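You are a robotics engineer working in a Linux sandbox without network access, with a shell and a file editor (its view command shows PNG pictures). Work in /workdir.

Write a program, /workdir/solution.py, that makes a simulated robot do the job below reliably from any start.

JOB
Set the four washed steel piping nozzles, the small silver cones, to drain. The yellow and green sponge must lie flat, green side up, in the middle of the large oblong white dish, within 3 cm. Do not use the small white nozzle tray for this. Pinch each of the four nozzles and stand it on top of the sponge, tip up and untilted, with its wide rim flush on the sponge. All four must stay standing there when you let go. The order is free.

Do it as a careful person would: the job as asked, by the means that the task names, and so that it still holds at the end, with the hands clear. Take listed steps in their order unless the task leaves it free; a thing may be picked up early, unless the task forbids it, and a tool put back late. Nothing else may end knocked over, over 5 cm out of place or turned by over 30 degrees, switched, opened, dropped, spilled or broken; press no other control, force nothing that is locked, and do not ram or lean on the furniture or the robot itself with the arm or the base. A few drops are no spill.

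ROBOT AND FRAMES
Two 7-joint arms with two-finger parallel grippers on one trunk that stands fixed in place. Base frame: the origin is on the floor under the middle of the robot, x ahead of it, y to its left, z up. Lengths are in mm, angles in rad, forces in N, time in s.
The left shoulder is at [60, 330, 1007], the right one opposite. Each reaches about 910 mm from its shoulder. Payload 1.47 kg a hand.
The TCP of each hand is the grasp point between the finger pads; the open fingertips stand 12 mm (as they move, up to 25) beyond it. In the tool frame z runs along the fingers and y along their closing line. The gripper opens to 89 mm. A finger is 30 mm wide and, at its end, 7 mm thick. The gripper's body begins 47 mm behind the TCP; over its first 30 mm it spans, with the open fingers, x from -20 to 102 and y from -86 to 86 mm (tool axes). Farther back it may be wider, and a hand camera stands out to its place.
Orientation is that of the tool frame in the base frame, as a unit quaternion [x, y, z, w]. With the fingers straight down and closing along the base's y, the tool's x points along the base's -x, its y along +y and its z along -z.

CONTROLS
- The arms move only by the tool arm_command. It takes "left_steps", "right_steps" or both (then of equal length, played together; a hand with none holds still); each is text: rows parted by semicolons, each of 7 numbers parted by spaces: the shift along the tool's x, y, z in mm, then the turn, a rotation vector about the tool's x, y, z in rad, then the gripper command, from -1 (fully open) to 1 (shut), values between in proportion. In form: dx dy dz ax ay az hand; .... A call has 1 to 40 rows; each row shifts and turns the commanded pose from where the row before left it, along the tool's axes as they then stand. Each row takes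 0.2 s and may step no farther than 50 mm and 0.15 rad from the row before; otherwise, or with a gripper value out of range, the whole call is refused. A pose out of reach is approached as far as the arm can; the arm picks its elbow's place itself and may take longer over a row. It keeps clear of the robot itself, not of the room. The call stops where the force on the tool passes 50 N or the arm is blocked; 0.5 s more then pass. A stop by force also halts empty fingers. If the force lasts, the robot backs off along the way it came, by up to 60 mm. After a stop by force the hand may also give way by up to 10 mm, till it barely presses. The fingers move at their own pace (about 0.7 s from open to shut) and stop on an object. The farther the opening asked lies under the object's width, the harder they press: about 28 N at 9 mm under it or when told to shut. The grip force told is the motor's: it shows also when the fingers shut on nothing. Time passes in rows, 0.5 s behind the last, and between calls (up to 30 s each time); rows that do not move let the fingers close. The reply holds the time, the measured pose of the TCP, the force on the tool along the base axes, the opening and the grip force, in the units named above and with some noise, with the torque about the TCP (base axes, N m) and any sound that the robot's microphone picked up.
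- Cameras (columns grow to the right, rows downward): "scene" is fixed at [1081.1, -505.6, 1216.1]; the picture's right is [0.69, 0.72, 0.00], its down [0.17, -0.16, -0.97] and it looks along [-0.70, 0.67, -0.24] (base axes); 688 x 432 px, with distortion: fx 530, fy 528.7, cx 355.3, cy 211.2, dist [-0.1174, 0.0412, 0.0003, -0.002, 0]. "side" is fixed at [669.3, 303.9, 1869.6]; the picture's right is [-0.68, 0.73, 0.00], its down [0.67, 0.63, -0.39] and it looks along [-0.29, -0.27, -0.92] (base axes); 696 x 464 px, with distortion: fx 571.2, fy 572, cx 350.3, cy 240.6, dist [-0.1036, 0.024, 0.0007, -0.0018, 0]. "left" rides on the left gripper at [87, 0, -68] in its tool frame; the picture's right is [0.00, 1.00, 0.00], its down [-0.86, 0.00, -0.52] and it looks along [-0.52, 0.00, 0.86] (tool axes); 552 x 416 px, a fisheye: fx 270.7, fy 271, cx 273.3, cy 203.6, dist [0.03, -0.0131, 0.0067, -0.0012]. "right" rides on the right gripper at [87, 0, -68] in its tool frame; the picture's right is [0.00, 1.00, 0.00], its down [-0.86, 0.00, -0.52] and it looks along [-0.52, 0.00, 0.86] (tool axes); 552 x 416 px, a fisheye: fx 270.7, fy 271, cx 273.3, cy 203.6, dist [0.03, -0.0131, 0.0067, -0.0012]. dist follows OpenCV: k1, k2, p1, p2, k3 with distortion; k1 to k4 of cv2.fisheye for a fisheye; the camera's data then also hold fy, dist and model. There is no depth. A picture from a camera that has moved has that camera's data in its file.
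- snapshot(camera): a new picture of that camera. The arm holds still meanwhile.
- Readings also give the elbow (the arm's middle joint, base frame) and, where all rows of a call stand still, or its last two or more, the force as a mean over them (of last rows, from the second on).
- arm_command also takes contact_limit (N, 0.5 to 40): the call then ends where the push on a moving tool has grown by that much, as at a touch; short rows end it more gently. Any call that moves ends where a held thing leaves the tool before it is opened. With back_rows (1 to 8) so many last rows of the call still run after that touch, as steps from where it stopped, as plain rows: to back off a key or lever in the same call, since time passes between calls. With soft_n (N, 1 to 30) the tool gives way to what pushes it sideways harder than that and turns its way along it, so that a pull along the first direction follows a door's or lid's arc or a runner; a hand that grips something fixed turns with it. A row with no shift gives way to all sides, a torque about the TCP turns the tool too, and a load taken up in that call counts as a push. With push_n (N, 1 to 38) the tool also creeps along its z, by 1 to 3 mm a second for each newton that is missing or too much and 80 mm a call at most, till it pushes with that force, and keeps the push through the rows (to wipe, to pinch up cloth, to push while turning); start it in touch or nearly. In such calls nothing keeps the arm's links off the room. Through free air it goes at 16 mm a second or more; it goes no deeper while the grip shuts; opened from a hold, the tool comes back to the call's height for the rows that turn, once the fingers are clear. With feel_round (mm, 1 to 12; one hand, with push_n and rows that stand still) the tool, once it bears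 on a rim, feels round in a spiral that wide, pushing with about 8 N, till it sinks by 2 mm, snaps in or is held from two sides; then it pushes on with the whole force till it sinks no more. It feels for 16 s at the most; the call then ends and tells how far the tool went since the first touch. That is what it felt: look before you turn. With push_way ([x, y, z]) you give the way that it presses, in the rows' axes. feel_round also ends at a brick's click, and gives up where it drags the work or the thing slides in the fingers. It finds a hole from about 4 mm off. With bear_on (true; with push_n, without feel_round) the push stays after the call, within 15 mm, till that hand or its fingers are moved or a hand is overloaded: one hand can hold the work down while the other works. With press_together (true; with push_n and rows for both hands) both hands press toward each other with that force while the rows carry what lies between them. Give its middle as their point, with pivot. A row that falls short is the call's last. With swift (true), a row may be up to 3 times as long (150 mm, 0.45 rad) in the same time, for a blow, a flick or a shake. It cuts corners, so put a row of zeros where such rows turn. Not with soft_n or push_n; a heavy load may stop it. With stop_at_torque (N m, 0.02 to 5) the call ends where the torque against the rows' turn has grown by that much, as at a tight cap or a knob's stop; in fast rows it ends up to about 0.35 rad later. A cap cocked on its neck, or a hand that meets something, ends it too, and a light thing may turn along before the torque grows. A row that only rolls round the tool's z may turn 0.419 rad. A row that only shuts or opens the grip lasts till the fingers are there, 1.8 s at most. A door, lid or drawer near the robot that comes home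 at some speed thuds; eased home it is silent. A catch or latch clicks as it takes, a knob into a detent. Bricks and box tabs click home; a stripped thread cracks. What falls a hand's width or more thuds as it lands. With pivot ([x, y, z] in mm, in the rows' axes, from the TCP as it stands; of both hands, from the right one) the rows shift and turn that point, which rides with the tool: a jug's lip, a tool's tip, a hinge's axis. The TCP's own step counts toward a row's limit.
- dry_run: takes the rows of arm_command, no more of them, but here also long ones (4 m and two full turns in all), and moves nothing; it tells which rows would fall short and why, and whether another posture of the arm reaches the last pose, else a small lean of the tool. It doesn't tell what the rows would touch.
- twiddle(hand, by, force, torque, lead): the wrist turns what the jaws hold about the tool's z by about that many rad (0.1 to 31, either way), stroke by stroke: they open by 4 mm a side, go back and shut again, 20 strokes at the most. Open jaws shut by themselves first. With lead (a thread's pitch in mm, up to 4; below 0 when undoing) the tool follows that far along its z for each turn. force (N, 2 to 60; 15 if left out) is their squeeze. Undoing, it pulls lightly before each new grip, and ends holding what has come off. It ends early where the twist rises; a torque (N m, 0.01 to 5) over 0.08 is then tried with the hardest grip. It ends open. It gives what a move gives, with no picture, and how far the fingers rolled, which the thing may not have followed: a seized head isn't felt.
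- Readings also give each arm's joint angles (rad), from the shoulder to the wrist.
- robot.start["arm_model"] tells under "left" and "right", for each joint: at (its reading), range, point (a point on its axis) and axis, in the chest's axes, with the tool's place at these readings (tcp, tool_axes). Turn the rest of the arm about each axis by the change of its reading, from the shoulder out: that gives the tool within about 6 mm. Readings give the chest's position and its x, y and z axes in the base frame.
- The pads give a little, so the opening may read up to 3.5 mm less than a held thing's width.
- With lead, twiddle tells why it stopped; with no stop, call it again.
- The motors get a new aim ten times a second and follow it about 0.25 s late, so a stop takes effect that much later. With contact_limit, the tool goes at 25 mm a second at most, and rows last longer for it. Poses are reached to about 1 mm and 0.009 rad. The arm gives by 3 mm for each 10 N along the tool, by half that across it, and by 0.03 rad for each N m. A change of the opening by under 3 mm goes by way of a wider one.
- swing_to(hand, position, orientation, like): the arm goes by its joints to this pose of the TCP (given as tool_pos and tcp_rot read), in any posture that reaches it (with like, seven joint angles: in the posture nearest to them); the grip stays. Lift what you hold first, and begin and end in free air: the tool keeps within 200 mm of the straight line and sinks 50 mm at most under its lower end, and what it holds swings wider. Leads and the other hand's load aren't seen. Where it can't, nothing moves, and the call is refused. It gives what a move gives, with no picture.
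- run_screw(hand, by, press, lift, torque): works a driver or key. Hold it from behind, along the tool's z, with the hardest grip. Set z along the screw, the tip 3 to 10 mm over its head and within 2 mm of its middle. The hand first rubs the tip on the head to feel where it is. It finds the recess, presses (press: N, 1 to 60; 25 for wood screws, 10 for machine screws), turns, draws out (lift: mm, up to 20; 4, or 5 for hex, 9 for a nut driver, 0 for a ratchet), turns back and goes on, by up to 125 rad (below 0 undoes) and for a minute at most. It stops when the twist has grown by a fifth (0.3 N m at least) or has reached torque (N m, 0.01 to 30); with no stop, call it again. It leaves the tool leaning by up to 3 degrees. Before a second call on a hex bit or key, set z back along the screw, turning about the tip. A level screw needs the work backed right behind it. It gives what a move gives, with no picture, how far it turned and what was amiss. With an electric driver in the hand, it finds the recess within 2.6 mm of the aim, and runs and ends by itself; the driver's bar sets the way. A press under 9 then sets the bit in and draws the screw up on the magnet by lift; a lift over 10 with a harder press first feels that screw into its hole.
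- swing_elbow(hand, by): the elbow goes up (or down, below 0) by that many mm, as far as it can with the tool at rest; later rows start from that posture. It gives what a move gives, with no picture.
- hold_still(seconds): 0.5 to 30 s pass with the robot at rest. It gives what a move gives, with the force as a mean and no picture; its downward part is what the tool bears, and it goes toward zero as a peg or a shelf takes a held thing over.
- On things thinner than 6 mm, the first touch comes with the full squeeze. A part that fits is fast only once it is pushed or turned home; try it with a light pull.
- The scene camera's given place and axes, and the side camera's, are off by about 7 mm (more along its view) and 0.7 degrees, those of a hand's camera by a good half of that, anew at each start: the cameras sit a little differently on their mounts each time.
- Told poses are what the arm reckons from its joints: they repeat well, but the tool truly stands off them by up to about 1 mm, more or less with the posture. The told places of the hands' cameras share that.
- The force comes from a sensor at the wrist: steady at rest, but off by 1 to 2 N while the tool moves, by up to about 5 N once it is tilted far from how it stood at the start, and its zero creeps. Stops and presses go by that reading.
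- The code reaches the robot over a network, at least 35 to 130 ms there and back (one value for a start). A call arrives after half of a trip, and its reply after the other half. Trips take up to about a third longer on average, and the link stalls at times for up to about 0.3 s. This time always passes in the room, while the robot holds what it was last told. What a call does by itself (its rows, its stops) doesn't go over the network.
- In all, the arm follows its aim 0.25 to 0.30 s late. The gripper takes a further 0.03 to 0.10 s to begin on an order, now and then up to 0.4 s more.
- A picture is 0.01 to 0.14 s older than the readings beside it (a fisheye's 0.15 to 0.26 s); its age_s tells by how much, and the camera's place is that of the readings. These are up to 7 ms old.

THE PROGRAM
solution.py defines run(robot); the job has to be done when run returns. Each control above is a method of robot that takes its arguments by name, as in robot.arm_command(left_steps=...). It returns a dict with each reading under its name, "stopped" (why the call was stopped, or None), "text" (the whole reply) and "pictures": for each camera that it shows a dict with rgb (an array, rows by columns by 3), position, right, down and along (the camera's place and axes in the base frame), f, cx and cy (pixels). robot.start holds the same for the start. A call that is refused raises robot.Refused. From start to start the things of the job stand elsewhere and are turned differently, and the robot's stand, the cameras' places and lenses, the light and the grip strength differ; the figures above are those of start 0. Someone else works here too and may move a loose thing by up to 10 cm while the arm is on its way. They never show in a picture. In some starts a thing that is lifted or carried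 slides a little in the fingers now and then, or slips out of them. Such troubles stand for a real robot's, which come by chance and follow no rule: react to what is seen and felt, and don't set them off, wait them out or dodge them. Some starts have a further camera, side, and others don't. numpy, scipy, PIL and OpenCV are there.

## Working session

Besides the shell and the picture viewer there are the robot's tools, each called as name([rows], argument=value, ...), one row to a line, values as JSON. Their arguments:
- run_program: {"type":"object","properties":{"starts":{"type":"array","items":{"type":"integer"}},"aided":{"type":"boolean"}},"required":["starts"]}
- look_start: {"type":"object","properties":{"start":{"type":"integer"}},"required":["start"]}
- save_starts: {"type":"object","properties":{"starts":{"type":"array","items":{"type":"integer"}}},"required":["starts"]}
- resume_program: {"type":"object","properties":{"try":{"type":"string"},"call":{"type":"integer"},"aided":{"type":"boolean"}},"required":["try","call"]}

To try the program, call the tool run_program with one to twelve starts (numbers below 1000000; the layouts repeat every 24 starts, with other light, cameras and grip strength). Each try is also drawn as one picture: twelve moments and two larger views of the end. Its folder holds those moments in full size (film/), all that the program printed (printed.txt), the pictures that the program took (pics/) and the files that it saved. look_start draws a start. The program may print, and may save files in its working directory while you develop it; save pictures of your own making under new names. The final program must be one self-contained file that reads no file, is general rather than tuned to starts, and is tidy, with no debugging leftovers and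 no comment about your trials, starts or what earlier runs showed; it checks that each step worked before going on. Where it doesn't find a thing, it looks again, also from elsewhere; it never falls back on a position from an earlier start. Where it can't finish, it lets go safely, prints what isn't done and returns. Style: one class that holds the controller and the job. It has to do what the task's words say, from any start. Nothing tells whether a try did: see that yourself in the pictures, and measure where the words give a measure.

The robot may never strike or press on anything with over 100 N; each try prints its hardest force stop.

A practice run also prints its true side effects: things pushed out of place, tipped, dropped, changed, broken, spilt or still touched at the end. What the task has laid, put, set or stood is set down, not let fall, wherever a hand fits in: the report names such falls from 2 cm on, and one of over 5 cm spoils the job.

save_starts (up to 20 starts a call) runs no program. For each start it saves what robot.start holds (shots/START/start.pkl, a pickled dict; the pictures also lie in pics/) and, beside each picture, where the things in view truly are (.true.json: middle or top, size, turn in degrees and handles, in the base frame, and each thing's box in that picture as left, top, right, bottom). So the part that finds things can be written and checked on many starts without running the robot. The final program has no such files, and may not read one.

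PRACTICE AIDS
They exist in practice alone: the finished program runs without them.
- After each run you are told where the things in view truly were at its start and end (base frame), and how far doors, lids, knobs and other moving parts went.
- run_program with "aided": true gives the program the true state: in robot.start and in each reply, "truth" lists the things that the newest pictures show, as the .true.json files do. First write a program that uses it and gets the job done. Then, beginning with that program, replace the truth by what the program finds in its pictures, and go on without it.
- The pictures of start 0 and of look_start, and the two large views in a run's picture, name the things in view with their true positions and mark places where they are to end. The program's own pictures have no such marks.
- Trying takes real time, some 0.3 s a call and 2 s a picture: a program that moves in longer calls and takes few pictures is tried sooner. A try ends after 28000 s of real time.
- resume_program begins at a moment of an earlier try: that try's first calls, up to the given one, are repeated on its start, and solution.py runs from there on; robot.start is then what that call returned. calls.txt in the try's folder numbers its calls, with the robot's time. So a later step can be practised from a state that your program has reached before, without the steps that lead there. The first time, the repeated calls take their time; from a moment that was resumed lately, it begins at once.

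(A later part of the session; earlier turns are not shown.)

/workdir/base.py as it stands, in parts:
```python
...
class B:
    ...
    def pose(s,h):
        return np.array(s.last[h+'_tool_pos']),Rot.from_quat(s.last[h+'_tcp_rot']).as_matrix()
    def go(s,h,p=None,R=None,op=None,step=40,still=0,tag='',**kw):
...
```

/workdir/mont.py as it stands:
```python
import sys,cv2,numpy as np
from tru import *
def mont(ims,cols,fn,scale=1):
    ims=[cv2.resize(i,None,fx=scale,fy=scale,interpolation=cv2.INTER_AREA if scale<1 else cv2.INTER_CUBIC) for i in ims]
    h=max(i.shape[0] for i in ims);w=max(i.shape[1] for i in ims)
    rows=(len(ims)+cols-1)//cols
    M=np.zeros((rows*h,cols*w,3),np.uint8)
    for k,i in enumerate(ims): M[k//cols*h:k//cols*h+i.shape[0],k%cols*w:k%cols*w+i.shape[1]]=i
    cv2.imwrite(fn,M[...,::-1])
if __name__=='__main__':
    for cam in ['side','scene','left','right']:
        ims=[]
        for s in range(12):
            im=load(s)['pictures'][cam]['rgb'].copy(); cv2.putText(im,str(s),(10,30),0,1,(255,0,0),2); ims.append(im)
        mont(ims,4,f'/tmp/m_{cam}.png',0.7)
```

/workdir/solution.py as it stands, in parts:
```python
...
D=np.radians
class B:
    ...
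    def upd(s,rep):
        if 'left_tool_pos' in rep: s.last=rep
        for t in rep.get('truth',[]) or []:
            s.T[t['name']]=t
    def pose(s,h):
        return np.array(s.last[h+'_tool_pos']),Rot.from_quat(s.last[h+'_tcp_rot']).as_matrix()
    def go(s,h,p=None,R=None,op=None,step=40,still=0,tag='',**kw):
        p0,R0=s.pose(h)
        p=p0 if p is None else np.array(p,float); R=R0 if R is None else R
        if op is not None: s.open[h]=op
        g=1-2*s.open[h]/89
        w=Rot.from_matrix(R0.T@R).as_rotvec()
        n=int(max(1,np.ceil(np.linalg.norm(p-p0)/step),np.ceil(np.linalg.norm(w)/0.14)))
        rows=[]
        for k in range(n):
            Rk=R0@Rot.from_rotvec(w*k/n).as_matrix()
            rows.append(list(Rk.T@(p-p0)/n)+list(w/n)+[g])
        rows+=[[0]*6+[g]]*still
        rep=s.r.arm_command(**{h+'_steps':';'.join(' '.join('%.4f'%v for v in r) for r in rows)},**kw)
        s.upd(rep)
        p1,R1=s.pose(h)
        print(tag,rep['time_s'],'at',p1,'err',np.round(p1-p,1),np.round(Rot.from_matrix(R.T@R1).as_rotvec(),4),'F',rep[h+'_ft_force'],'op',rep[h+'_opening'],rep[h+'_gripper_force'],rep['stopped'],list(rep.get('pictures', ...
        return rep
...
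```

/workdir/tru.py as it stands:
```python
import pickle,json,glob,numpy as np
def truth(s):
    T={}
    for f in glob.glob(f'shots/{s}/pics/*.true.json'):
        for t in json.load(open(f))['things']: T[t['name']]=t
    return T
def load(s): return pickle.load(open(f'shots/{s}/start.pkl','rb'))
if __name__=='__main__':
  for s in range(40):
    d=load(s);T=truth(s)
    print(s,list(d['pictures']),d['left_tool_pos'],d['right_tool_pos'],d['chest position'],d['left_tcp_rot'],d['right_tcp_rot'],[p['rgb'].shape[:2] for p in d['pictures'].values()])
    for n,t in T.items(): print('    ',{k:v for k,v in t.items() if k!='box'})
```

View /workdir/runs/003_start4/film.png

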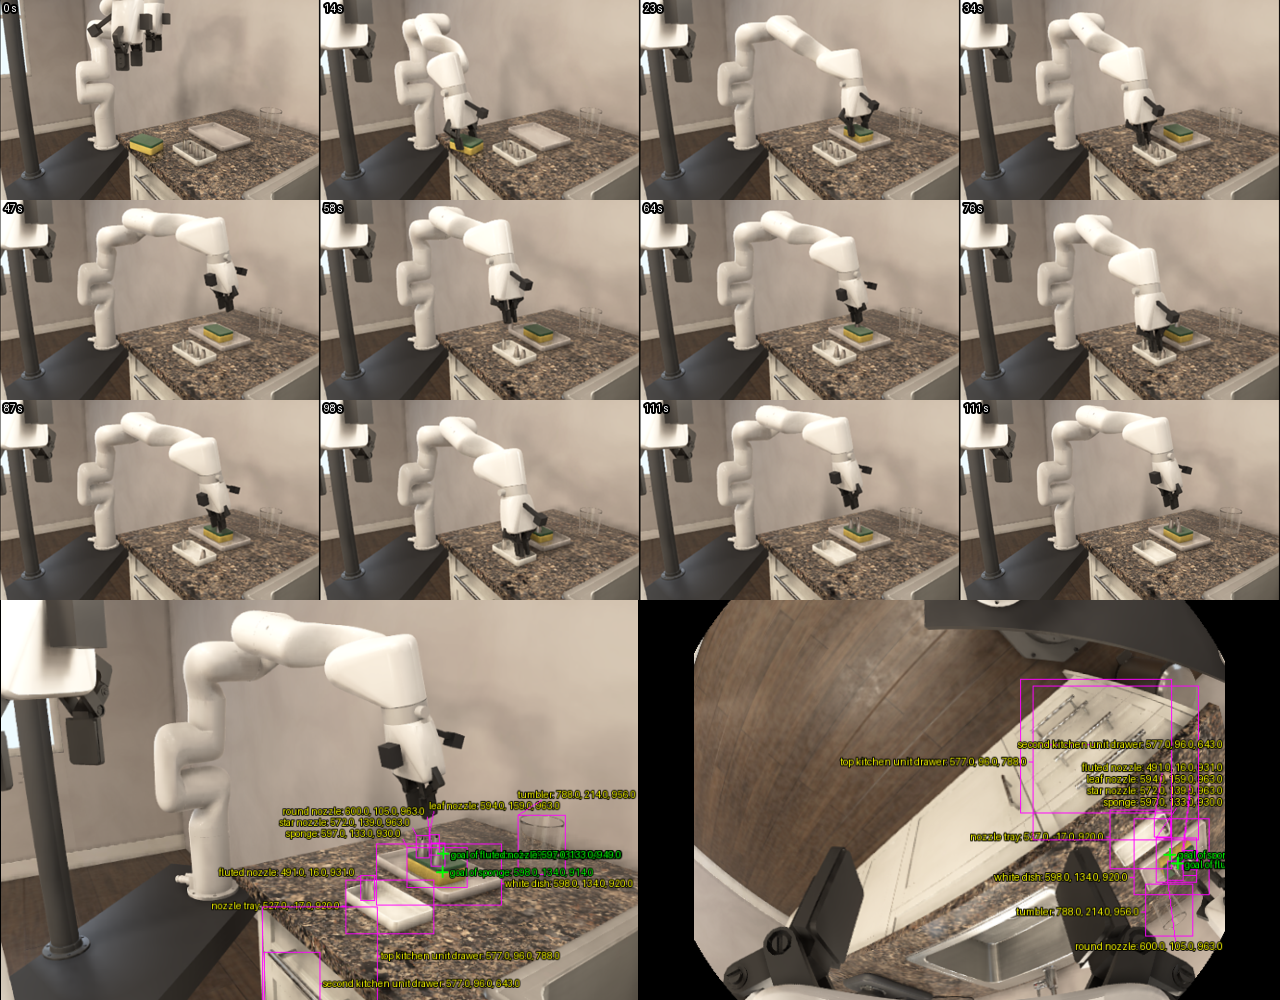

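```bash
cd /workdir; python3 -c "
from mont import *
S=pickle.load(open('runs/003_start4/shots.pkl','rb'))
ims=[]
for tag,c,rep,T,last in S:
    if tag in ['over','sponge','held','placed','fluted80','fluted35','fluted0','flutedheld','leaf35','leaflift','starhover','starafter']:
        im=rep['pictures'][c]['rgb'].copy(); cv2.putText(im,tag,(60,30),0,0.7,(255,0,0),2); ims.append(im)
        print(tag,T['fluted nozzle']['centre'],T['nozzle tray']['centre'],rep['taken'])
mont(ims,3,'/tmp/a.png',1)
"; grep -A3 "would fall" runs/003_start4/printed.txt | head -1; head -5 runs/003_start4/calls.txt | cut -c1-200
```

```text
over [496.0, 13.0, 931.0] [528.0, -18.0, 920.0] 
sponge [496.0, 13.0, 931.0] [528.0, -18.0, 920.0] 
held [496.0, 13.0, 931.0] [528.0, -18.0, 920.0] 
placed [496.0, 13.0, 931.0] [528.0, -18.0, 920.0] 
fluted80 [496.0, 13.0, 931.0] [528.0, -18.0, 920.0] 
fluted35 [496.0, 13.0, 931.0] [528.0, -18.0, 920.0] 
fluted0 [496.0, 13.0, 931.0] [528.0, -18.0, 920.0] 
flutedheld [495.0, 13.0, 931.0] [527.0, -18.0, 920.0] 
leaf35 [491.0, 17.0, 931.0] [527.0, -17.0, 920.0] 
leaflift [492.0, 17.0, 931.0] [527.0, -17.0, 920.0] 
starhover [491.0, 16.0, 931.0] [527.0, -17.0, 920.0] 
starafter [491.0, 16.0, 931.0] [527.0, -17.0, 920.0] 
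{'stopped': None, 'text': 'left hand would fall short: row 2 (row 2: the arm is stretched; short by 433.0 mm and 0.0 rad; no clear posture reaches the last pose from here)', 'left hand would fall short': 'row 2 (row 2: the arm is stretched; short by 433.0 mm and 0.0 rad; no clear posture reaches the last pose from here)', 'truth': [{'name': 'sponge', 'centre': [373.0, -2.0, 926.0], 'corners': [[320.0, -11.0, 939.0], [402.0, -48.0, 913.0], [426.0, 7.0, 913.0], [344.0, 43.0, 927.0]], 'top_z': 942.0}, {'name': 'coaster tray', 'top': [598.0, 134.0, 914.0], 'size': [192.0, 122.0], 'yaw': 131.0}, {'name': 'star nozzle', 'centre': [559.0, -50.0, 931.0], 'size': [22.0, 21.0, 34.0], 'yaw': 135.0, 'tilt': 0, 'foot_top_z': [914.0, 948.0]}, {'name': 'round nozzle', 'centre': [538.0, -29.0, 931.0], 'size': [22.0, 21.0, 34.0], 'yaw': 135.0, 'tilt': 0, 'foot_top_z': [914.0, 948.0]}, {'name': 'leaf nozzle', 'centre': [517.0, -8.0, 931.0], 'size': [22.0, 21.0, 34.0], 'yaw': 135.0, 'tilt': 0, 'foot_top_z': [914.0, 948.0]}, {'name': 'fluted nozzle', 'centre': [496.0, 13.0, 931.0], 'size': [22.0, 21.0, 34.0], 'yaw': 135.0, 'tilt': 0, 'foot_top_z': [914.0, 948.0]}, {'name': 'white dish', 'centre': [598.0, 134.0, 920.0], 'size': [200.0, 130.0, 20.0], 'yaw': 131.0, 'tilt': 0, 'foot_top_z': [910.0, 930.0]}, {'name': 'nozzle tray', 'centre': [528.0, -18.0, 920.0], 'size': [130.0, 75.0, 20.0], 'yaw': 135.0, 'tilt': 0, 'foot_top_z': [910.0, 930.0]}, {'name': 'tumbler', 'centre': [788.0, 214.0, 956.0], 'size': [80.0, 78.0, 92.0], 'yaw': 135.0, 'tilt': 0, 'foot_top_z': [910.0, 1002.0]}, {'name': 'top kitchen unit drawer', 'centre': [577.0, 96.0, 788.0], 'handles': [[403.0, -78.0, 805.0]], 'moves': 'slides', 'axis': [-0.71, -0.71, 0.0], 'now': 0.0, 'shut_open': [0.0, 475.0]}], 'pictures': {}}
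1 2.2 s arm_command
2 4.8 s arm_command
3 7.4 s arm_command
4 7.5 s snapshot
5 7.5 s dry_run
```

View /tmp/a.png

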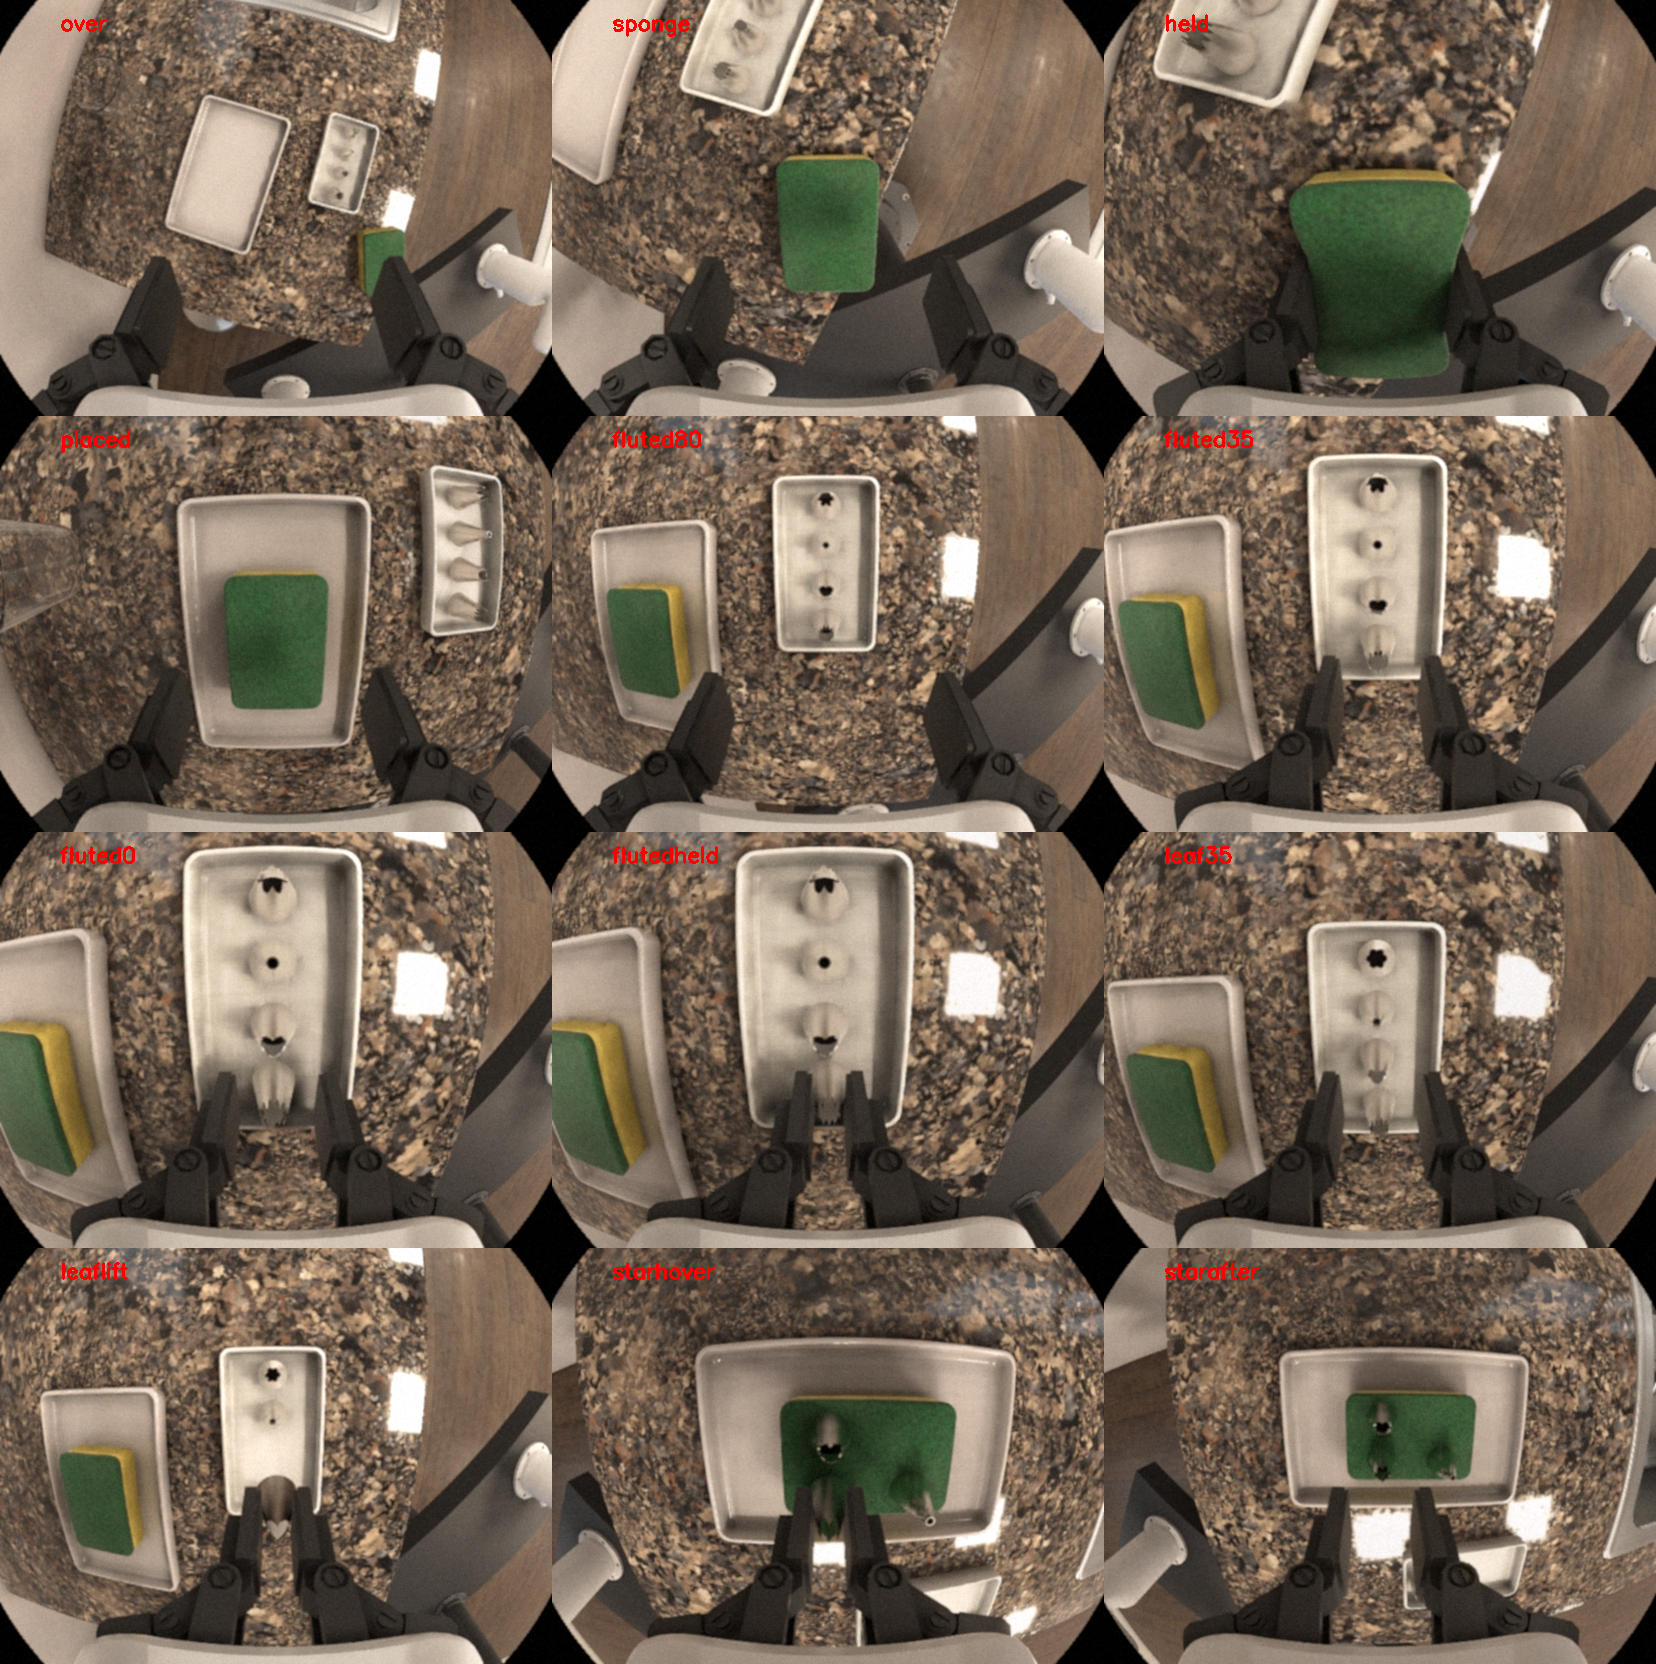

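```bash
cd /workdir; sed -n 22,40p runs/003_start4/calls.txt; cat base.py > solution.py; cat >> solution.py <<'E'
def run(robot):
    b=B(robot); h='left'; b.open[h]=10
    p,R=b.pose(h)
    for k in range(1,15):
        rep=b.go(h,p+[0,0,6*k],R)
        print(b.T['fluted nozzle'])
E
```

```text
22 26.1 s snapshot
23 27.6 s arm_command
24 27.6 s snapshot
25 28.6 s arm_command
26 28.7 s snapshot
27 30.1 s arm_command
28 30.1 s snapshot
29 31.1 s arm_command
30 32.1 s arm_command
31 33.1 s arm_command
32 34.1 s arm_command
33 34.2 s snapshot
34 36.2 s arm_command
35 36.3 s snapshot
36 39.1 s arm_command
37 40.3 s arm_command
38 40.4 s snapshot
39 43.4 s arm_command
40 43.4 s snapshot
```

resume_program(try="003_start4", call=33, aided=true)

```text
start 4: the program ran to its end; ended at 46 s after 14 calls; force stops 0; side effects: none; picture: runs/004_start4/film.png
truly, at the start (base frame, mm): sponge middle [373.0, -2.0, 926.0]; coaster tray top [598.0, 134.0, 914.0], turned 131.0 degrees; star nozzle middle [559.0, -50.0, 931.0], turned 135.0 degrees; round nozzle middle [538.0, -29.0, 931.0], turned 135.0 degrees; leaf nozzle middle [517.0, -8.0, 931.0], turned 135.0 degrees; fluted nozzle middle [496.0, 13.0, 931.0], turned 135.0 degrees; nozzle tray middle [528.0, -18.0, 920.0], turned 135.0 degrees; white dish middle [598.0, 134.0, 920.0], turned 131.0 degrees
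truly, at the end (base frame, mm): sponge middle [597.0, 133.0, 930.0]; coaster tray top [598.0, 134.0, 914.0], turned 131.0 degrees; star nozzle middle [559.0, -49.0, 931.0], turned 135.0 degrees; round nozzle middle [538.0, -28.0, 931.0], turned 135.0 degrees; leaf nozzle middle [516.0, -7.0, 931.0], turned 135.0 degrees; fluted nozzle middle [495.0, 13.0, 931.0], turned 137.0 degrees; nozzle tray middle [527.0, -17.0, 920.0], turned 135.0 degrees; white dish middle [598.0, 134.0, 920.0], turned 131.0 degrees; top kitchen unit drawer middle [577.0, 96.0, 788.0], slid to 0.0 (shut 0.0, open 475.0); tumbler middle [788.0, 214.0, 956.0], turned 135.0 degrees; second kitchen unit drawer middle [577.0, 96.0, 643.0], slid to 0.0 (shut 0.0, open 475.0)
truly, parts that move: top kitchen unit drawer slides from 0 (shut) to 475 (open) mm: 0 at the start, 0 to 0 on the way, 0 at the end; second kitchen unit drawer slides from 0 (shut) to 475 (open) mm: 0 at the start, 0 to 0 on the way, 0 at the end
uted nozzle', 'centre': [495.0, 13.0, 931.0], 'size': [22.0, 21.0, 34.0], 'yaw': 137.0, 'tilt': 0, 'foot_top_z': [914.0, 948.0]}
 40.3 at [491.5  18.5 996.3] err [ 0.3  0.4 -0.1] [0. 0. 0.] F [0.2, 0.5, 0.0] op 8.8 0.1 None [] [0.756, 0.007, -0.145, 2.03, 0.063, 0.846, -0.211]
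{'name': 'fluted nozzle', 'centre': [495.0, 13.0, 931.0], 'size': [22.0, 21.0, 34.0], 'yaw': 137.0, 'tilt': 0, 'foot_top_z': [914.0, 948.0]}
 41.1 at [ 491.4   17.6 1002.7] err [ 0.2 -0.5  0.3] [0. 0. 0.] F [-0.2, 0.1, -0.4] op 8.8 0.0 None [] [0.754, 0.003, -0.143, 2.014, 0.061, 0.866, -0.209]
{'name': 'fluted nozzle', 'centre': [495.0, 13.0, 931.0], 'size': [22.0, 21.0, 34.0], 'yaw': 137.0, 'tilt': 0, 'foot_top_z': [914.0, 948.0]}
 41.9 at [ 491.1   18.2 1008.2] err [-0.1  0.1 -0.2] [0. 0. 0.] F [0.1, 0.0, 0.0] op 8.8 0.3 None [] [0.754, -0.002, -0.143, 2.004, 0.059, 0.881, -0.208]
{'name': 'fluted nozzle', 'centre': [495.0, 13.0, 931.0], 'size': [22.0, 21.0, 34.0], 'yaw': 137.0, 'tilt': 0, 'foot_top_z': [914.0, 948.0]}
 42.7 at [ 491.2   18.4 1015. ] err [0.  0.3 0.6] [0. 0. 0.] F [0.0, -0.1, -0.3] op 8.8 0.0 None [] [0.752, -0.007, -0.143, 1.991, 0.058, 0.899, -0.206]
{'name': 'fluted nozzle', 'centre': [495.0, 13.0, 931.0], 'size': [22.0, 21.0, 34.0], 'yaw': 137.0, 'tilt': 0, 'foot_top_z': [914.0, 948.0]}
 43.5 at [ 491.2   17.3 1019.6] err [ 0.  -0.8 -0.8] [0. 0. 0.] F [0.0, 0.4, -0.3] op 8.8 0.0 None [] [0.752, -0.007, -0.141, 1.977, 0.058, 0.913, -0.202]
{'name': 'fluted nozzle', 'centre': [495.0, 13.0, 931.0], 'size': [22.0, 21.0, 34.0], 'yaw': 137.0, 'tilt': 0, 'foot_top_z': [914.0, 948.0]}
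 44.3 at [ 491.6   18.6 1026.8] err [0.4 0.5 0.4] [0. 0. 0.] F [-0.1, 0.3, -0.2] op 8.8 0.0 None [] [0.75, -0.014, -0.141, 1.963, 0.056, 0.932, -0.204]
{'name': 'fluted nozzle', 'centre': [495.0, 13.0, 931.0], 'size': [22.0, 21.0, 34.0], 'yaw': 137.0, 'tilt': 0, 'foot_top_z': [914.0, 948.0]}
 45.1 at [ 490.8   18.5 1031.8] err [-0.4  0.4 -0.6] [0. 0. 0.] F [-0.5, 0.6, -0.7] op 8.8 0.0 None [] [0.75, -0.017, -0.14, 1.955, 0.054, 0.946, -0.201]
{'name': 'fluted nozzle', 'centre': [495.0, 13.0, 931.0], 'size': [22.0, 21.0, 34.0], 'yaw': 137.0, 'tilt': 0, 'foot_top_z': [914.0, 948.0]}
 45.9 at [ 491.1   17.9 1038.6] err [-0.1 -0.2  0.2] [-0.0008 -0.0018 -0.0001] F [-0.1, 0.0, -0.3] op 8.8 0.2 None [] [0.749, -0.019, -0.138, 1.936, 0.054, 0.967, -0.199]
{'name': 'fluted nozzle', 'centre': [495.0, 13.0, 931.0], 'size': [22.0, 21.0, 34.0], 'yaw': 137.0, 'tilt': 0, 'foot_top_z': [914.0, 948.0]}
```

```bash
cd /workdir; head -16 runs/004_start4/printed.txt | cut -c1-260
```

```text
 35.0 at [491.3  18.1 959.3] err [ 0.1  0.  -1.1] [-0.0008 -0.0018 -0.0001] F [-0.2, 0.3, -0.5] op 15.1 17.8 None [] [0.759, 0.045, -0.15, 2.094, 0.077, 0.747, -0.223]
{'name': 'fluted nozzle', 'centre': [495.0, 13.0, 936.0], 'size': [22.0, 21.0, 34.0], 'yaw': 136.0, 'tilt': 1, 'foot_top_z': [919.0, 953.0]}
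 35.8 at [491.3  18.  967. ] err [ 0.1 -0.1  0.6] [-0.0008 -0.0018 -0.0001] F [-0.4, 0.2, 0.1] op 15.1 17.9 None [] [0.759, 0.037, -0.148, 2.08, 0.075, 0.768, -0.222]
{'name': 'fluted nozzle', 'centre': [495.0, 13.0, 944.0], 'size': [22.0, 21.0, 34.0], 'yaw': 136.0, 'tilt': 1, 'foot_top_z': [926.0, 961.0]}
 37.2 at [491.6  18.  972.1] err [ 0.4 -0.1 -0.3] [0. 0. 0.] F [-0.4, 0.2, 0.1] op 8.8 0.1 None [] [0.759, 0.031, -0.148, 2.073, 0.072, 0.78, -0.22]
{'name': 'fluted nozzle', 'centre': [495.0, 13.0, 931.0], 'size': [22.0, 21.0, 34.0], 'yaw': 137.0, 'tilt': 0, 'foot_top_z': [914.0, 948.0]}
 37.9 at [491.6  18.  972.2] err [ 0.4 -0.1 -6.2] [0. 0. 0.] F [-0.3, 0.3, -0.4] op 8.8 0.1 stopped in row 1 (left hand): the held thing left the tool; the commanded pose is now the measured one [] [0.757, 0.03, -0.148, 2.073, 0.072, 0.78, -0.22]
{'name': 'fluted nozzle', 'centre': [495.0, 13.0, 931.0], 'size': [22.0, 21.0, 34.0], 'yaw': 137.0, 'tilt': 0, 'foot_top_z': [914.0, 948.0]}
 38.7 at [491.1  18.4 984.6] err [-0.1  0.3  0.2] [ 0.0021 -0.0007 -0.0016] F [-0.1, -0.1, -0.4] op 8.8 0.0 None [] [0.756, 0.016, -0.147, 2.053, 0.066, 0.813, -0.215]
{'name': 'fluted nozzle', 'centre': [495.0, 13.0, 931.0], 'size': [22.0, 21.0, 34.0], 'yaw': 137.0, 'tilt': 0, 'foot_top_z': [914.0, 948.0]}
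 39.5 at [490.9  18.  990.3] err [-0.3 -0.1 -0.1] [0. 0. 0.] F [0.3, 0.5, 0.0] op 8.8 0.1 None [] [0.756, 0.012, -0.145, 2.04, 0.065, 0.831, -0.213]
{'name': 'fluted nozzle', 'centre': [495.0, 13.0, 931.0], 'size': [22.0, 21.0, 34.0], 'yaw': 137.0, 'tilt': 0, 'foot_top_z': [914.0, 948.0]}
 40.3 at [491.5  18.5 996.3] err [ 0.3  0.4 -0.1] [0. 0. 0.] F [0.2, 0.5, 0.0] op 8.8 0.1 None [] [0.756, 0.007, -0.145, 2.03, 0.063, 0.846, -0.211]
{'name': 'fluted nozzle', 'centre': [495.0, 13.0, 931.0], 'size': [22.0, 21.0, 34.0], 'yaw': 137.0, 'tilt': 0, 'foot_top_z': [914.0, 948.0]}
 41.1 at [ 491.4   17.6 1002.7] err [ 0.2 -0.5  0.3] [0. 0. 0.] F [-0.2, 0.1, -0.4] op 8.8 0.0 None [] [0.754, 0.003, -0.143, 2.014, 0.061, 0.866, -0.209]
{'name': 'fluted nozzle', 'centre': [495.0, 13.0, 931.0], 'size': [22.0, 21.0, 34.0], 'yaw': 137.0, 'tilt': 0, 'foot_top_z': [914.0, 948.0]}
```

```bash
cd /workdir; cat > aided1.py <<'E'
import numpy as np, pickle, cv2
from scipy.spatial.transform import Rotation
UP=np.array([0,0,1.]); D=np.radians
def wrap(a,period=2*np.pi): return (a+period/2)%period-period/2
def unit(a): return np.array([np.cos(a),np.sin(a),0.])
def frame(psi,th):
    c,s,ct,st=np.cos(psi),np.sin(psi),np.cos(th),np.sin(th)
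    return np.array([[ct*c,s,st*c],[ct*s,-c,st*s],[st,0,-ct]])
SIDE={'left':1,'right':-1}
class Job:
    def __init__(s,r):
        s.r=r; s.state=r.start; s.hand='left'; s.opening=89; s.T={}; s.shots=[]; s.tag='start'; s.upd(r.start); s.z=910
    def upd(s,rep):
        if 'left_tool_pos' in rep: s.state=rep
        for t in rep.get('truth',[]):
            o=s.T.get(t['name'])
            if o and 'centre' in t and np.linalg.norm(np.subtract(o['centre'],t['centre']))>2.5 and t['name'] not in s.tag:
                print('!! MOVED',t['name'],o['centre'],t['centre'],o.get('yaw'),t.get('yaw'),t.get('tilt'),'during',s.tag,s.state['time_s'],s.state[s.hand+'_tool_pos'])
            s.T[t['name']]=t
    def shoulder(s,h): return np.array([60,330*SIDE[h],1007.])
    def bearing(s,p,h=None):
        d=p-s.shoulder(h or s.hand); return np.arctan2(d[1],d[0])
    def stretch(s,h,p,psi,th):
        z=frame(psi,th)[:,2]; d=p-247*z-s.shoulder(h); u=d-(d@z)*z
        return np.linalg.norm(d-76*u/np.linalg.norm(u))
    def pose(s):
        p=np.array(s.state[s.hand+'_tool_pos']); R=Rotation.from_quat(s.state[s.hand+'_tcp_rot']).as_matrix()
        b=s.bearing(p)
        return p,R,b+wrap(np.arctan2(R[0,1],-R[1,1])-b),np.arctan2(R[2,0],-R[2,2])
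    def move(s,p=None,psi=None,th=None,op=None,step=40,still=0,**kw):
        p0,R,psi0,th0=s.pose()
        p=p0 if p is None else np.array(p,float); b=s.bearing(p)
        psi=psi0 if psi is None else b+wrap(psi-b); th=th0 if th is None else th
        if op is not None: s.opening=op
        g=1-2*s.opening/89
        n=int(max(1,np.ceil(np.linalg.norm(p-p0)/step),np.ceil(np.hypot(psi-psi0,th-th0)/0.13)))
        rows=[]
        for k in range(1,n+1):
            Rk=frame(psi0+(psi-psi0)*k/n,th0+(th-th0)*k/n)
            rows.append([*(R.T@(p-p0)/n),*Rotation.from_matrix(R.T@Rk).as_rotvec(),g]); R=Rk
        rows+=[[0]*6+[g]]*still
        for i in range(0,len(rows),40):
            rep=s.r.arm_command(**{s.hand+'_steps':';'.join(' '.join('%.4f'%v for v in r) for r in rows[i:i+40])},**kw); s.upd(rep)
            if rep['stopped']: break
        h=s.hand; p1,R1,_,_=s.pose()
        print('  ',s.tag,rep['time_s'],p1,'err',np.round(p1-p,1),round(Rotation.from_matrix(R.T@R1).magnitude(),3),'F',rep[h+'_ft_force'],'op',rep[h+'_opening'],rep[h+'_gripper_force'],rep[h+'_joint angles'],(rep['stopped'] or '')[:90],[(t['centre'],t.get('tilt')) for n,t in s.T.items() if n in s.tag])
        return rep
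    def snap(s,tag):
        rep=s.r.snapshot(camera=s.hand); s.upd(rep)
        s.shots.append(dict(tag=tag,hand=s.hand,pic=rep['pictures'][s.hand],T=dict(s.T),state={k:v for k,v in s.state.items() if k not in('pictures','truth','text')}))
    def look(s,eye,tag,psi=None,th=None):
        eye=np.array(eye,float); psi=s.bearing(eye) if psi is None else psi
        for t in ([th] if th is not None else D([20,25,30,35,40,45,50,55,60])):
            p=eye-frame(psi,t)@[87,0,-68]
            if s.stretch(s.hand,p,psi,t)<635: break
        s.move(p,psi,t,op=89,still=2); s.snap(tag)
    def use(s,h):
        s.tag='park'; s.hand='left' if h=='right' else 'right'
        s.move(s.pose()[0]*[1,1,0]+[0,0,1220]); s.move([300,470*SIDE[s.hand],1250],th=0,psi=D(-100)*SIDE[s.hand])
        s.hand=h; s.tag='survey'; k=SIDE[h]
        for x,y,z,psi,th in [(430,60,1330,-110,15),(560,-20,1380,-35,31),(600,170,1300,45,20),(480,40,1200,-40,50),(500,40,1160,10,-5)]:
            s.look([x,y*k,z],'survey',D(psi)*k,D(th))
    def sponge(s):
        t=s.T['sponge']; c=np.array(t['corners'])[:,:2]; e=max([c[1]-c[0],c[2]-c[1]],key=np.linalg.norm)
        return np.array([*t['centre'][:2],t['top_z']]),np.arctan2(e[1],e[0])
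    def dish(s):
        t=s.T['coaster tray']; return np.array(t['top']),D(t['yaw'])
    def plan(s,h,a,has,b,hbs,grip):
        best=None
        for th in D(np.arange(15,56,5)):
            out=[]
            for p,hs in((a,has),(b,hbs)):
                ok=[(abs(wrap(q-s.bearing(p,h))),q) for q in hs if s.stretch(h,p-frame(q,th)@grip+UP*70,q,th)<635]
                if ok: out.append(min(ok))
            if len(out)==2 and max(out)[0]<D(110): return th,out[0][1],out[1][1]
    def held(s): return s.state[s.hand+'_gripper_force']>1.5
    def run(s):
        s.use('left')
        NG=np.array([-4,0,25.])
        def nplan(h,n,q,a): return s.plan(h,n,[D(-45),D(135)],q,a+np.arange(4)*np.pi/2,NG)
        c={h:nplan(h,np.array(s.T['star nozzle']['centre']),s.dish()[0]+[15,0,50],s.dish()[1]) for h in SIDE}
        print('plans',c,'TUMBLER',s.T.get('tumbler'))
        if c['left'] is None or (c['right'] and c['right'][0]<c['left'][0]-D(7)): s.use('right')
        for it in range(10):
            s.tag='lookdish'; s.look(s.dish()[0]+UP*210,'dish')
            if np.linalg.norm((s.sponge()[0]-s.dish()[0])[:2])>15:
                s.tag='looksp'; s.look(s.sponge()[0]+UP*190,'sponge')
                (p,a),(q,b)=s.sponge(),s.dish(); G=np.array([0,0,8.])
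                th,pa,pb=s.plan(s.hand,p,[a,a+np.pi],q+UP*32,b+np.arange(4)*np.pi/2,G); print('sponge plan',np.degrees([th,pa,pb]))
                dz=-32+6+13.5*np.cos(th)+15*np.sin(th)
                s.tag='hoversp'; P=p+UP*dz-frame(pa,th)@G; s.move(P+UP*50,pa,th,still=2); s.snap('spongehover')
                if np.linalg.norm(s.sponge()[0]-p)>3: continue
                s.move(P,pa,th,step=10); s.tag='sponge'; s.move(op=52,still=2)
                s.move(P+UP*100,pa,th,step=10)
                Q=q+UP*(32+dz)-frame(pb,th)@G
                if s.held(): s.move(Q+UP*90,pb,th,step=25,still=2); s.snap('dishheld')
                if not s.held(): print('!! LOST sponge',s.T['sponge']); continue
                Q=s.dish()[0]+UP*(32+dz)-frame(pb,th)@G
                s.move(Q+UP*30,pb,th,step=20,still=2); s.snap('dishheld2'); s.move(Q-UP*6,pb,th,step=3,contact_limit=2.5); s.move(op=76,still=2); s.move(Q+UP*70,pb,th,step=20)
                continue
            left=[n for n in s.T if n.endswith('nozzle') and s.T[n]['centre'][2]<950 and s.T[n]['tilt']<10]
            if not left: break
            s.tag='looktray'; s.look(np.array(s.T['nozzle tray']['centre'])+UP*175,'tray',D(-45))
            left.sort(key=lambda n:np.array(s.T[n]['centre'])@unit(D(-45))); n=left[0]
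            C,a=s.sponge(); spots=[(i*22,j*14.5) for i in(1,-1) for j in (1,-1)]
            def at(sp):
                C,a2=s.sponge(); a2=a+wrap(a2-a,np.pi); return C+unit(a2)*sp[0]+unit(a2+np.pi/2)*sp[1]
            spots=[q for q in spots if all(np.linalg.norm((at(q)-s.T[m]['centre'])[:2])>15 for m in s.T if m.endswith('nozzle'))]
            p=np.array(s.T[n]['centre'])+UP*3
            pb=nplan(s.hand,p,C+UP*20,a)[2]
            sp=max(spots,key=lambda q:at(q)@unit(pb)); q=at(sp)+UP*20
            th,pa,pb=nplan(s.hand,p,q,a); print(n,'plan',np.degrees([th,pa,pb]))
            P=p-frame(pa,th)@NG; s.tag='hovern'; s.move(P+UP*40,pa,th,op=34,still=2); s.snap('nozhover')
            if np.linalg.norm(np.array(s.T[n]['centre'])+UP*3-p)>3: continue
            s.move(P,pa,th,step=5,contact_limit=3); s.tag=n; s.move(op=6,still=2)
            s.move(P+UP*96,pa,th,step=8)
            Q=q-frame(pb,th)@NG
            if s.held(): s.move(Q+UP*64,pb,th,step=25,still=2); s.snap('nozheld')
            if not s.held(): print('!! LOST',s.T[n]); continue
            Q=at(sp)+UP*20-frame(pb,th)@NG
            s.move(Q+UP*15,pb,th,step=15,still=2); s.snap('nozheld2'); s.move(Q-UP*6,pb,th,step=1.5,contact_limit=1.5)
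            s.move(op=21,still=2); s.move(Q+UP*60,pb,th,step=12)
        s.move(s.pose()[0]+UP*50)
        print('END',[(n,t['centre'],t.get('tilt')) for n,t in s.T.items() if n.endswith('nozzle')])
def run(robot):
    import sys,io
    old=sys.stdout; sys.stdout=buf=io.StringIO()
    j=Job(robot)
    try: j.run()
    finally:
        sys.stdout=old; open('log.txt','w').write(buf.getvalue()); pickle.dump(j.shots,open('shots.pkl','wb'))
E
cp aided1.py solution.py; df -h /workdir | tail -1
```

```text
/dev/vda        252G  1.7G   80G   2% /
```

run_program(starts=[0,1,6,20], aided=true)

```text
start 0: the program ran to its end; ended at 136 s after 90 calls; force stops 0; side effects: nozzle round tipped; nozzle round was dropped, not set down; picture: runs/005_start0/film.png
truly, at the start (base frame, mm): sponge middle [447.0, 255.0, 926.0]; coaster tray top [702.0, 11.0, 914.0], turned 131.0 degrees; star nozzle middle [556.0, -116.0, 931.0], turned 135.0 degrees; round nozzle middle [535.0, -95.0, 931.0], turned 135.0 degrees; leaf nozzle middle [513.0, -74.0, 931.0], turned 135.0 degrees; fluted nozzle middle [492.0, -52.0, 931.0], turned 135.0 degrees; nozzle tray middle [524.0, -84.0, 920.0], turned 135.0 degrees
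truly, at the end (base frame, mm): sponge middle [703.0, 11.0, 930.0]; coaster tray top [702.0, 11.0, 914.0], turned 131.0 degrees; star nozzle middle [678.0, 17.0, 963.0], turned 131.0 degrees; round nozzle middle [676.0, -33.0, 920.0], turned -124.0 degrees; leaf nozzle middle [730.0, 2.0, 963.0], turned 128.0 degrees; fluted nozzle middle [706.0, -16.0, 963.0], turned 130.0 degrees; white dish middle [702.0, 11.0, 920.0], turned 131.0 degrees; tumbler middle [784.0, 148.0, 956.0], turned 135.0 degrees; nozzle tray middle [524.0, -84.0, 920.0], turned 135.0 degrees; top kitchen unit drawer middle [577.0, 96.0, 788.0], slid to 0.0 (shut 0.0, open 475.0); plug middle [1027.0, 65.0, 926.0], turned -45.0 degrees; second kitchen unit drawer middle [577.0, 96.0, 643.0], slid to 0.0 (shut 0.0, open 475.0)
truly, parts that move: top kitchen unit drawer slides from 0 (shut) to 475 (open) mm: 0 at the start, 0 to 0 on the way, 0 at the end; second kitchen unit drawer slides from 0 (shut) to 475 (open) mm: 0 at the start, 0 to 0 on the way, 0 at the end; tap spout turns from 0 (shut) to 60 (open) degrees: 0 at the start, 0 to 0 on the way, 0 at the end

start 1: the program ran to its end; ended at 204 s after 129 calls; force stops 0; side effects: none; picture: runs/005_start1/film.png
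truly, at the start (base frame, mm): sponge middle [511.0, -23.0, 926.0]; coaster tray top [701.0, 98.0, 914.0], turned 94.0 degrees; star nozzle middle [735.0, -226.0, 931.0], turned 135.0 degrees; round nozzle middle [714.0, -205.0, 931.0], turned 135.0 degrees; leaf nozzle middle [693.0, -184.0, 931.0], turned 135.0 degrees; fluted nozzle middle [672.0, -163.0, 931.0], turned 135.0 degrees; white dish middle [701.0, 98.0, 920.0], turned 94.0 degrees; nozzle tray middle [704.0, -194.0, 920.0], turned 135.0 degrees
truly, at the end (base frame, mm): sponge middle [701.0, 97.0, 930.0]; coaster tray top [701.0, 98.0, 914.0], turned 94.0 degrees; star nozzle middle [741.0, -230.0, 931.0], turned 128.0 degrees; round nozzle middle [735.0, -210.0, 931.0], turned 128.0 degrees; leaf nozzle middle [716.0, -201.0, 931.0], turned 130.0 degrees; fluted nozzle middle [723.0, 84.0, 963.0], turned -177.0 degrees; nozzle tray middle [704.0, -195.0, 920.0], turned 135.0 degrees; white dish middle [701.0, 98.0, 920.0], turned 94.0 degrees; top kitchen unit drawer middle [647.0, 26.0, 788.0], slid to 0.0 (shut 0.0, open 475.0); tumbler middle [964.0, 37.0, 956.0], turned 135.0 degrees; second kitchen unit drawer middle [647.0, 26.0, 643.0], slid to 0.0 (shut 0.0, open 475.0); plug middle [1098.0, -6.0, 926.0], turned -45.0 degrees
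truly, parts that move: top kitchen unit drawer slides from 0 (shut) to 475 (open) mm: 0 at the start, 0 to 0 on the way, 0 at the end; second kitchen unit drawer slides from 0 (shut) to 475 (open) mm: 0 at the start, 0 to 0 on the way, 0 at the end

start 6: the program ran to its end; ended at 181 s after 113 calls; force stops 0; side effects: none; picture: runs/005_start6/film.png
truly, at the start (base frame, mm): sponge middle [554.0, -54.0, 926.0]; coaster tray top [787.0, 193.0, 914.0], turned -128.0 degrees; star nozzle middle [689.0, -180.0, 931.0], turned 135.0 degrees; round nozzle middle [668.0, -158.0, 931.0], turned 135.0 degrees; leaf nozzle middle [646.0, -137.0, 931.0], turned 135.0 degrees; fluted nozzle middle [625.0, -116.0, 931.0], turned 135.0 degrees; nozzle tray middle [657.0, -148.0, 920.0], turned 135.0 degrees
truly, at the end (base frame, mm): sponge middle [788.0, 193.0, 930.0]; coaster tray top [787.0, 193.0, 914.0], turned -128.0 degrees; star nozzle middle [779.0, 217.0, 963.0], turned 142.0 degrees; round nozzle middle [762.0, 194.0, 963.0], turned 136.0 degrees; leaf nozzle middle [795.0, 166.0, 963.0], turned 141.0 degrees; fluted nozzle middle [811.0, 191.0, 963.0], turned 145.0 degrees; white dish middle [787.0, 193.0, 920.0], turned -128.0 degrees; tumbler middle [917.0, 84.0, 956.0], turned 135.0 degrees; top kitchen unit drawer middle [612.0, 61.0, 788.0], slid to 0.0 (shut 0.0, open 475.0); nozzle tray middle [657.0, -148.0, 920.0], turned 135.0 degrees; plug middle [1062.0, 29.0, 926.0], turned -45.0 degrees
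truly, parts that move: top kitchen unit drawer slides from 0 (shut) to 475 (open) mm: 0 at the start, 0 to 0 on the way, 0 at the end; second kitchen unit drawer slides from 0 (shut) to 475 (open) mm: 0 at the start, 0 to 0 on the way, 0 at the end

start 20: the program ran to its end; ended at 180 s after 113 calls; force stops 0; side effects: none; picture: runs/005_start20/film.png
truly, at the start (base frame, mm): sponge middle [458.0, 28.0, 926.0]; coaster tray top [808.0, 6.0, 916.0], turned -59.0 degrees; star nozzle middle [663.0, -79.0, 931.0], turned 135.0 degrees; round nozzle middle [642.0, -58.0, 931.0], turned 135.0 degrees; leaf nozzle middle [621.0, -37.0, 931.0], turned 135.0 degrees; fluted nozzle middle [600.0, -16.0, 931.0], turned 135.0 degrees; nozzle tray middle [631.0, -47.0, 920.0], turned 135.0 degrees
truly, at the end (base frame, mm): sponge middle [809.0, 7.0, 932.0]; coaster tray top [808.0, 6.0, 916.0], turned -59.0 degrees; star nozzle middle [782.0, 7.0, 965.0], turned -148.0 degrees; round nozzle middle [796.0, -17.0, 965.0], turned -150.0 degrees; leaf nozzle middle [821.0, 32.0, 965.0], turned -146.0 degrees; fluted nozzle middle [834.0, 6.0, 965.0], turned -148.0 degrees; white dish middle [808.0, 6.0, 922.0], turned -59.0 degrees; nozzle tray middle [631.0, -47.0, 920.0], turned 135.0 degrees; tumbler middle [892.0, 185.0, 956.0], turned 135.0 degrees; plug middle [1027.0, -6.0, 926.0], turned -45.0 degrees; top kitchen unit drawer middle [577.0, 26.0, 788.0], slid to 0.0 (shut 0.0, open 475.0); tap spout middle [1111.0, -191.0, 1182.0], turned to 0.0 degrees (shut 0.0, open 60.0)
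truly, parts that move: top kitchen unit drawer slides from 0 (shut) to 475 (open) mm: 0 at the start, 0 to 0 on the way, 0 at the end; tap spout turns from 0 (shut) to 60 (open) degrees: 0 at the start, 0 to 0 on the way, 0 at the end; second kitchen unit drawer slides from 0 (shut) to 475 (open) mm: 0 at the start, 0 to 0 on the way, 0 at the end; tap lever turns from 0 (shut) to 40 (open) degrees: -0 at the start, -0 to -0 on the way, -0 at the end
```

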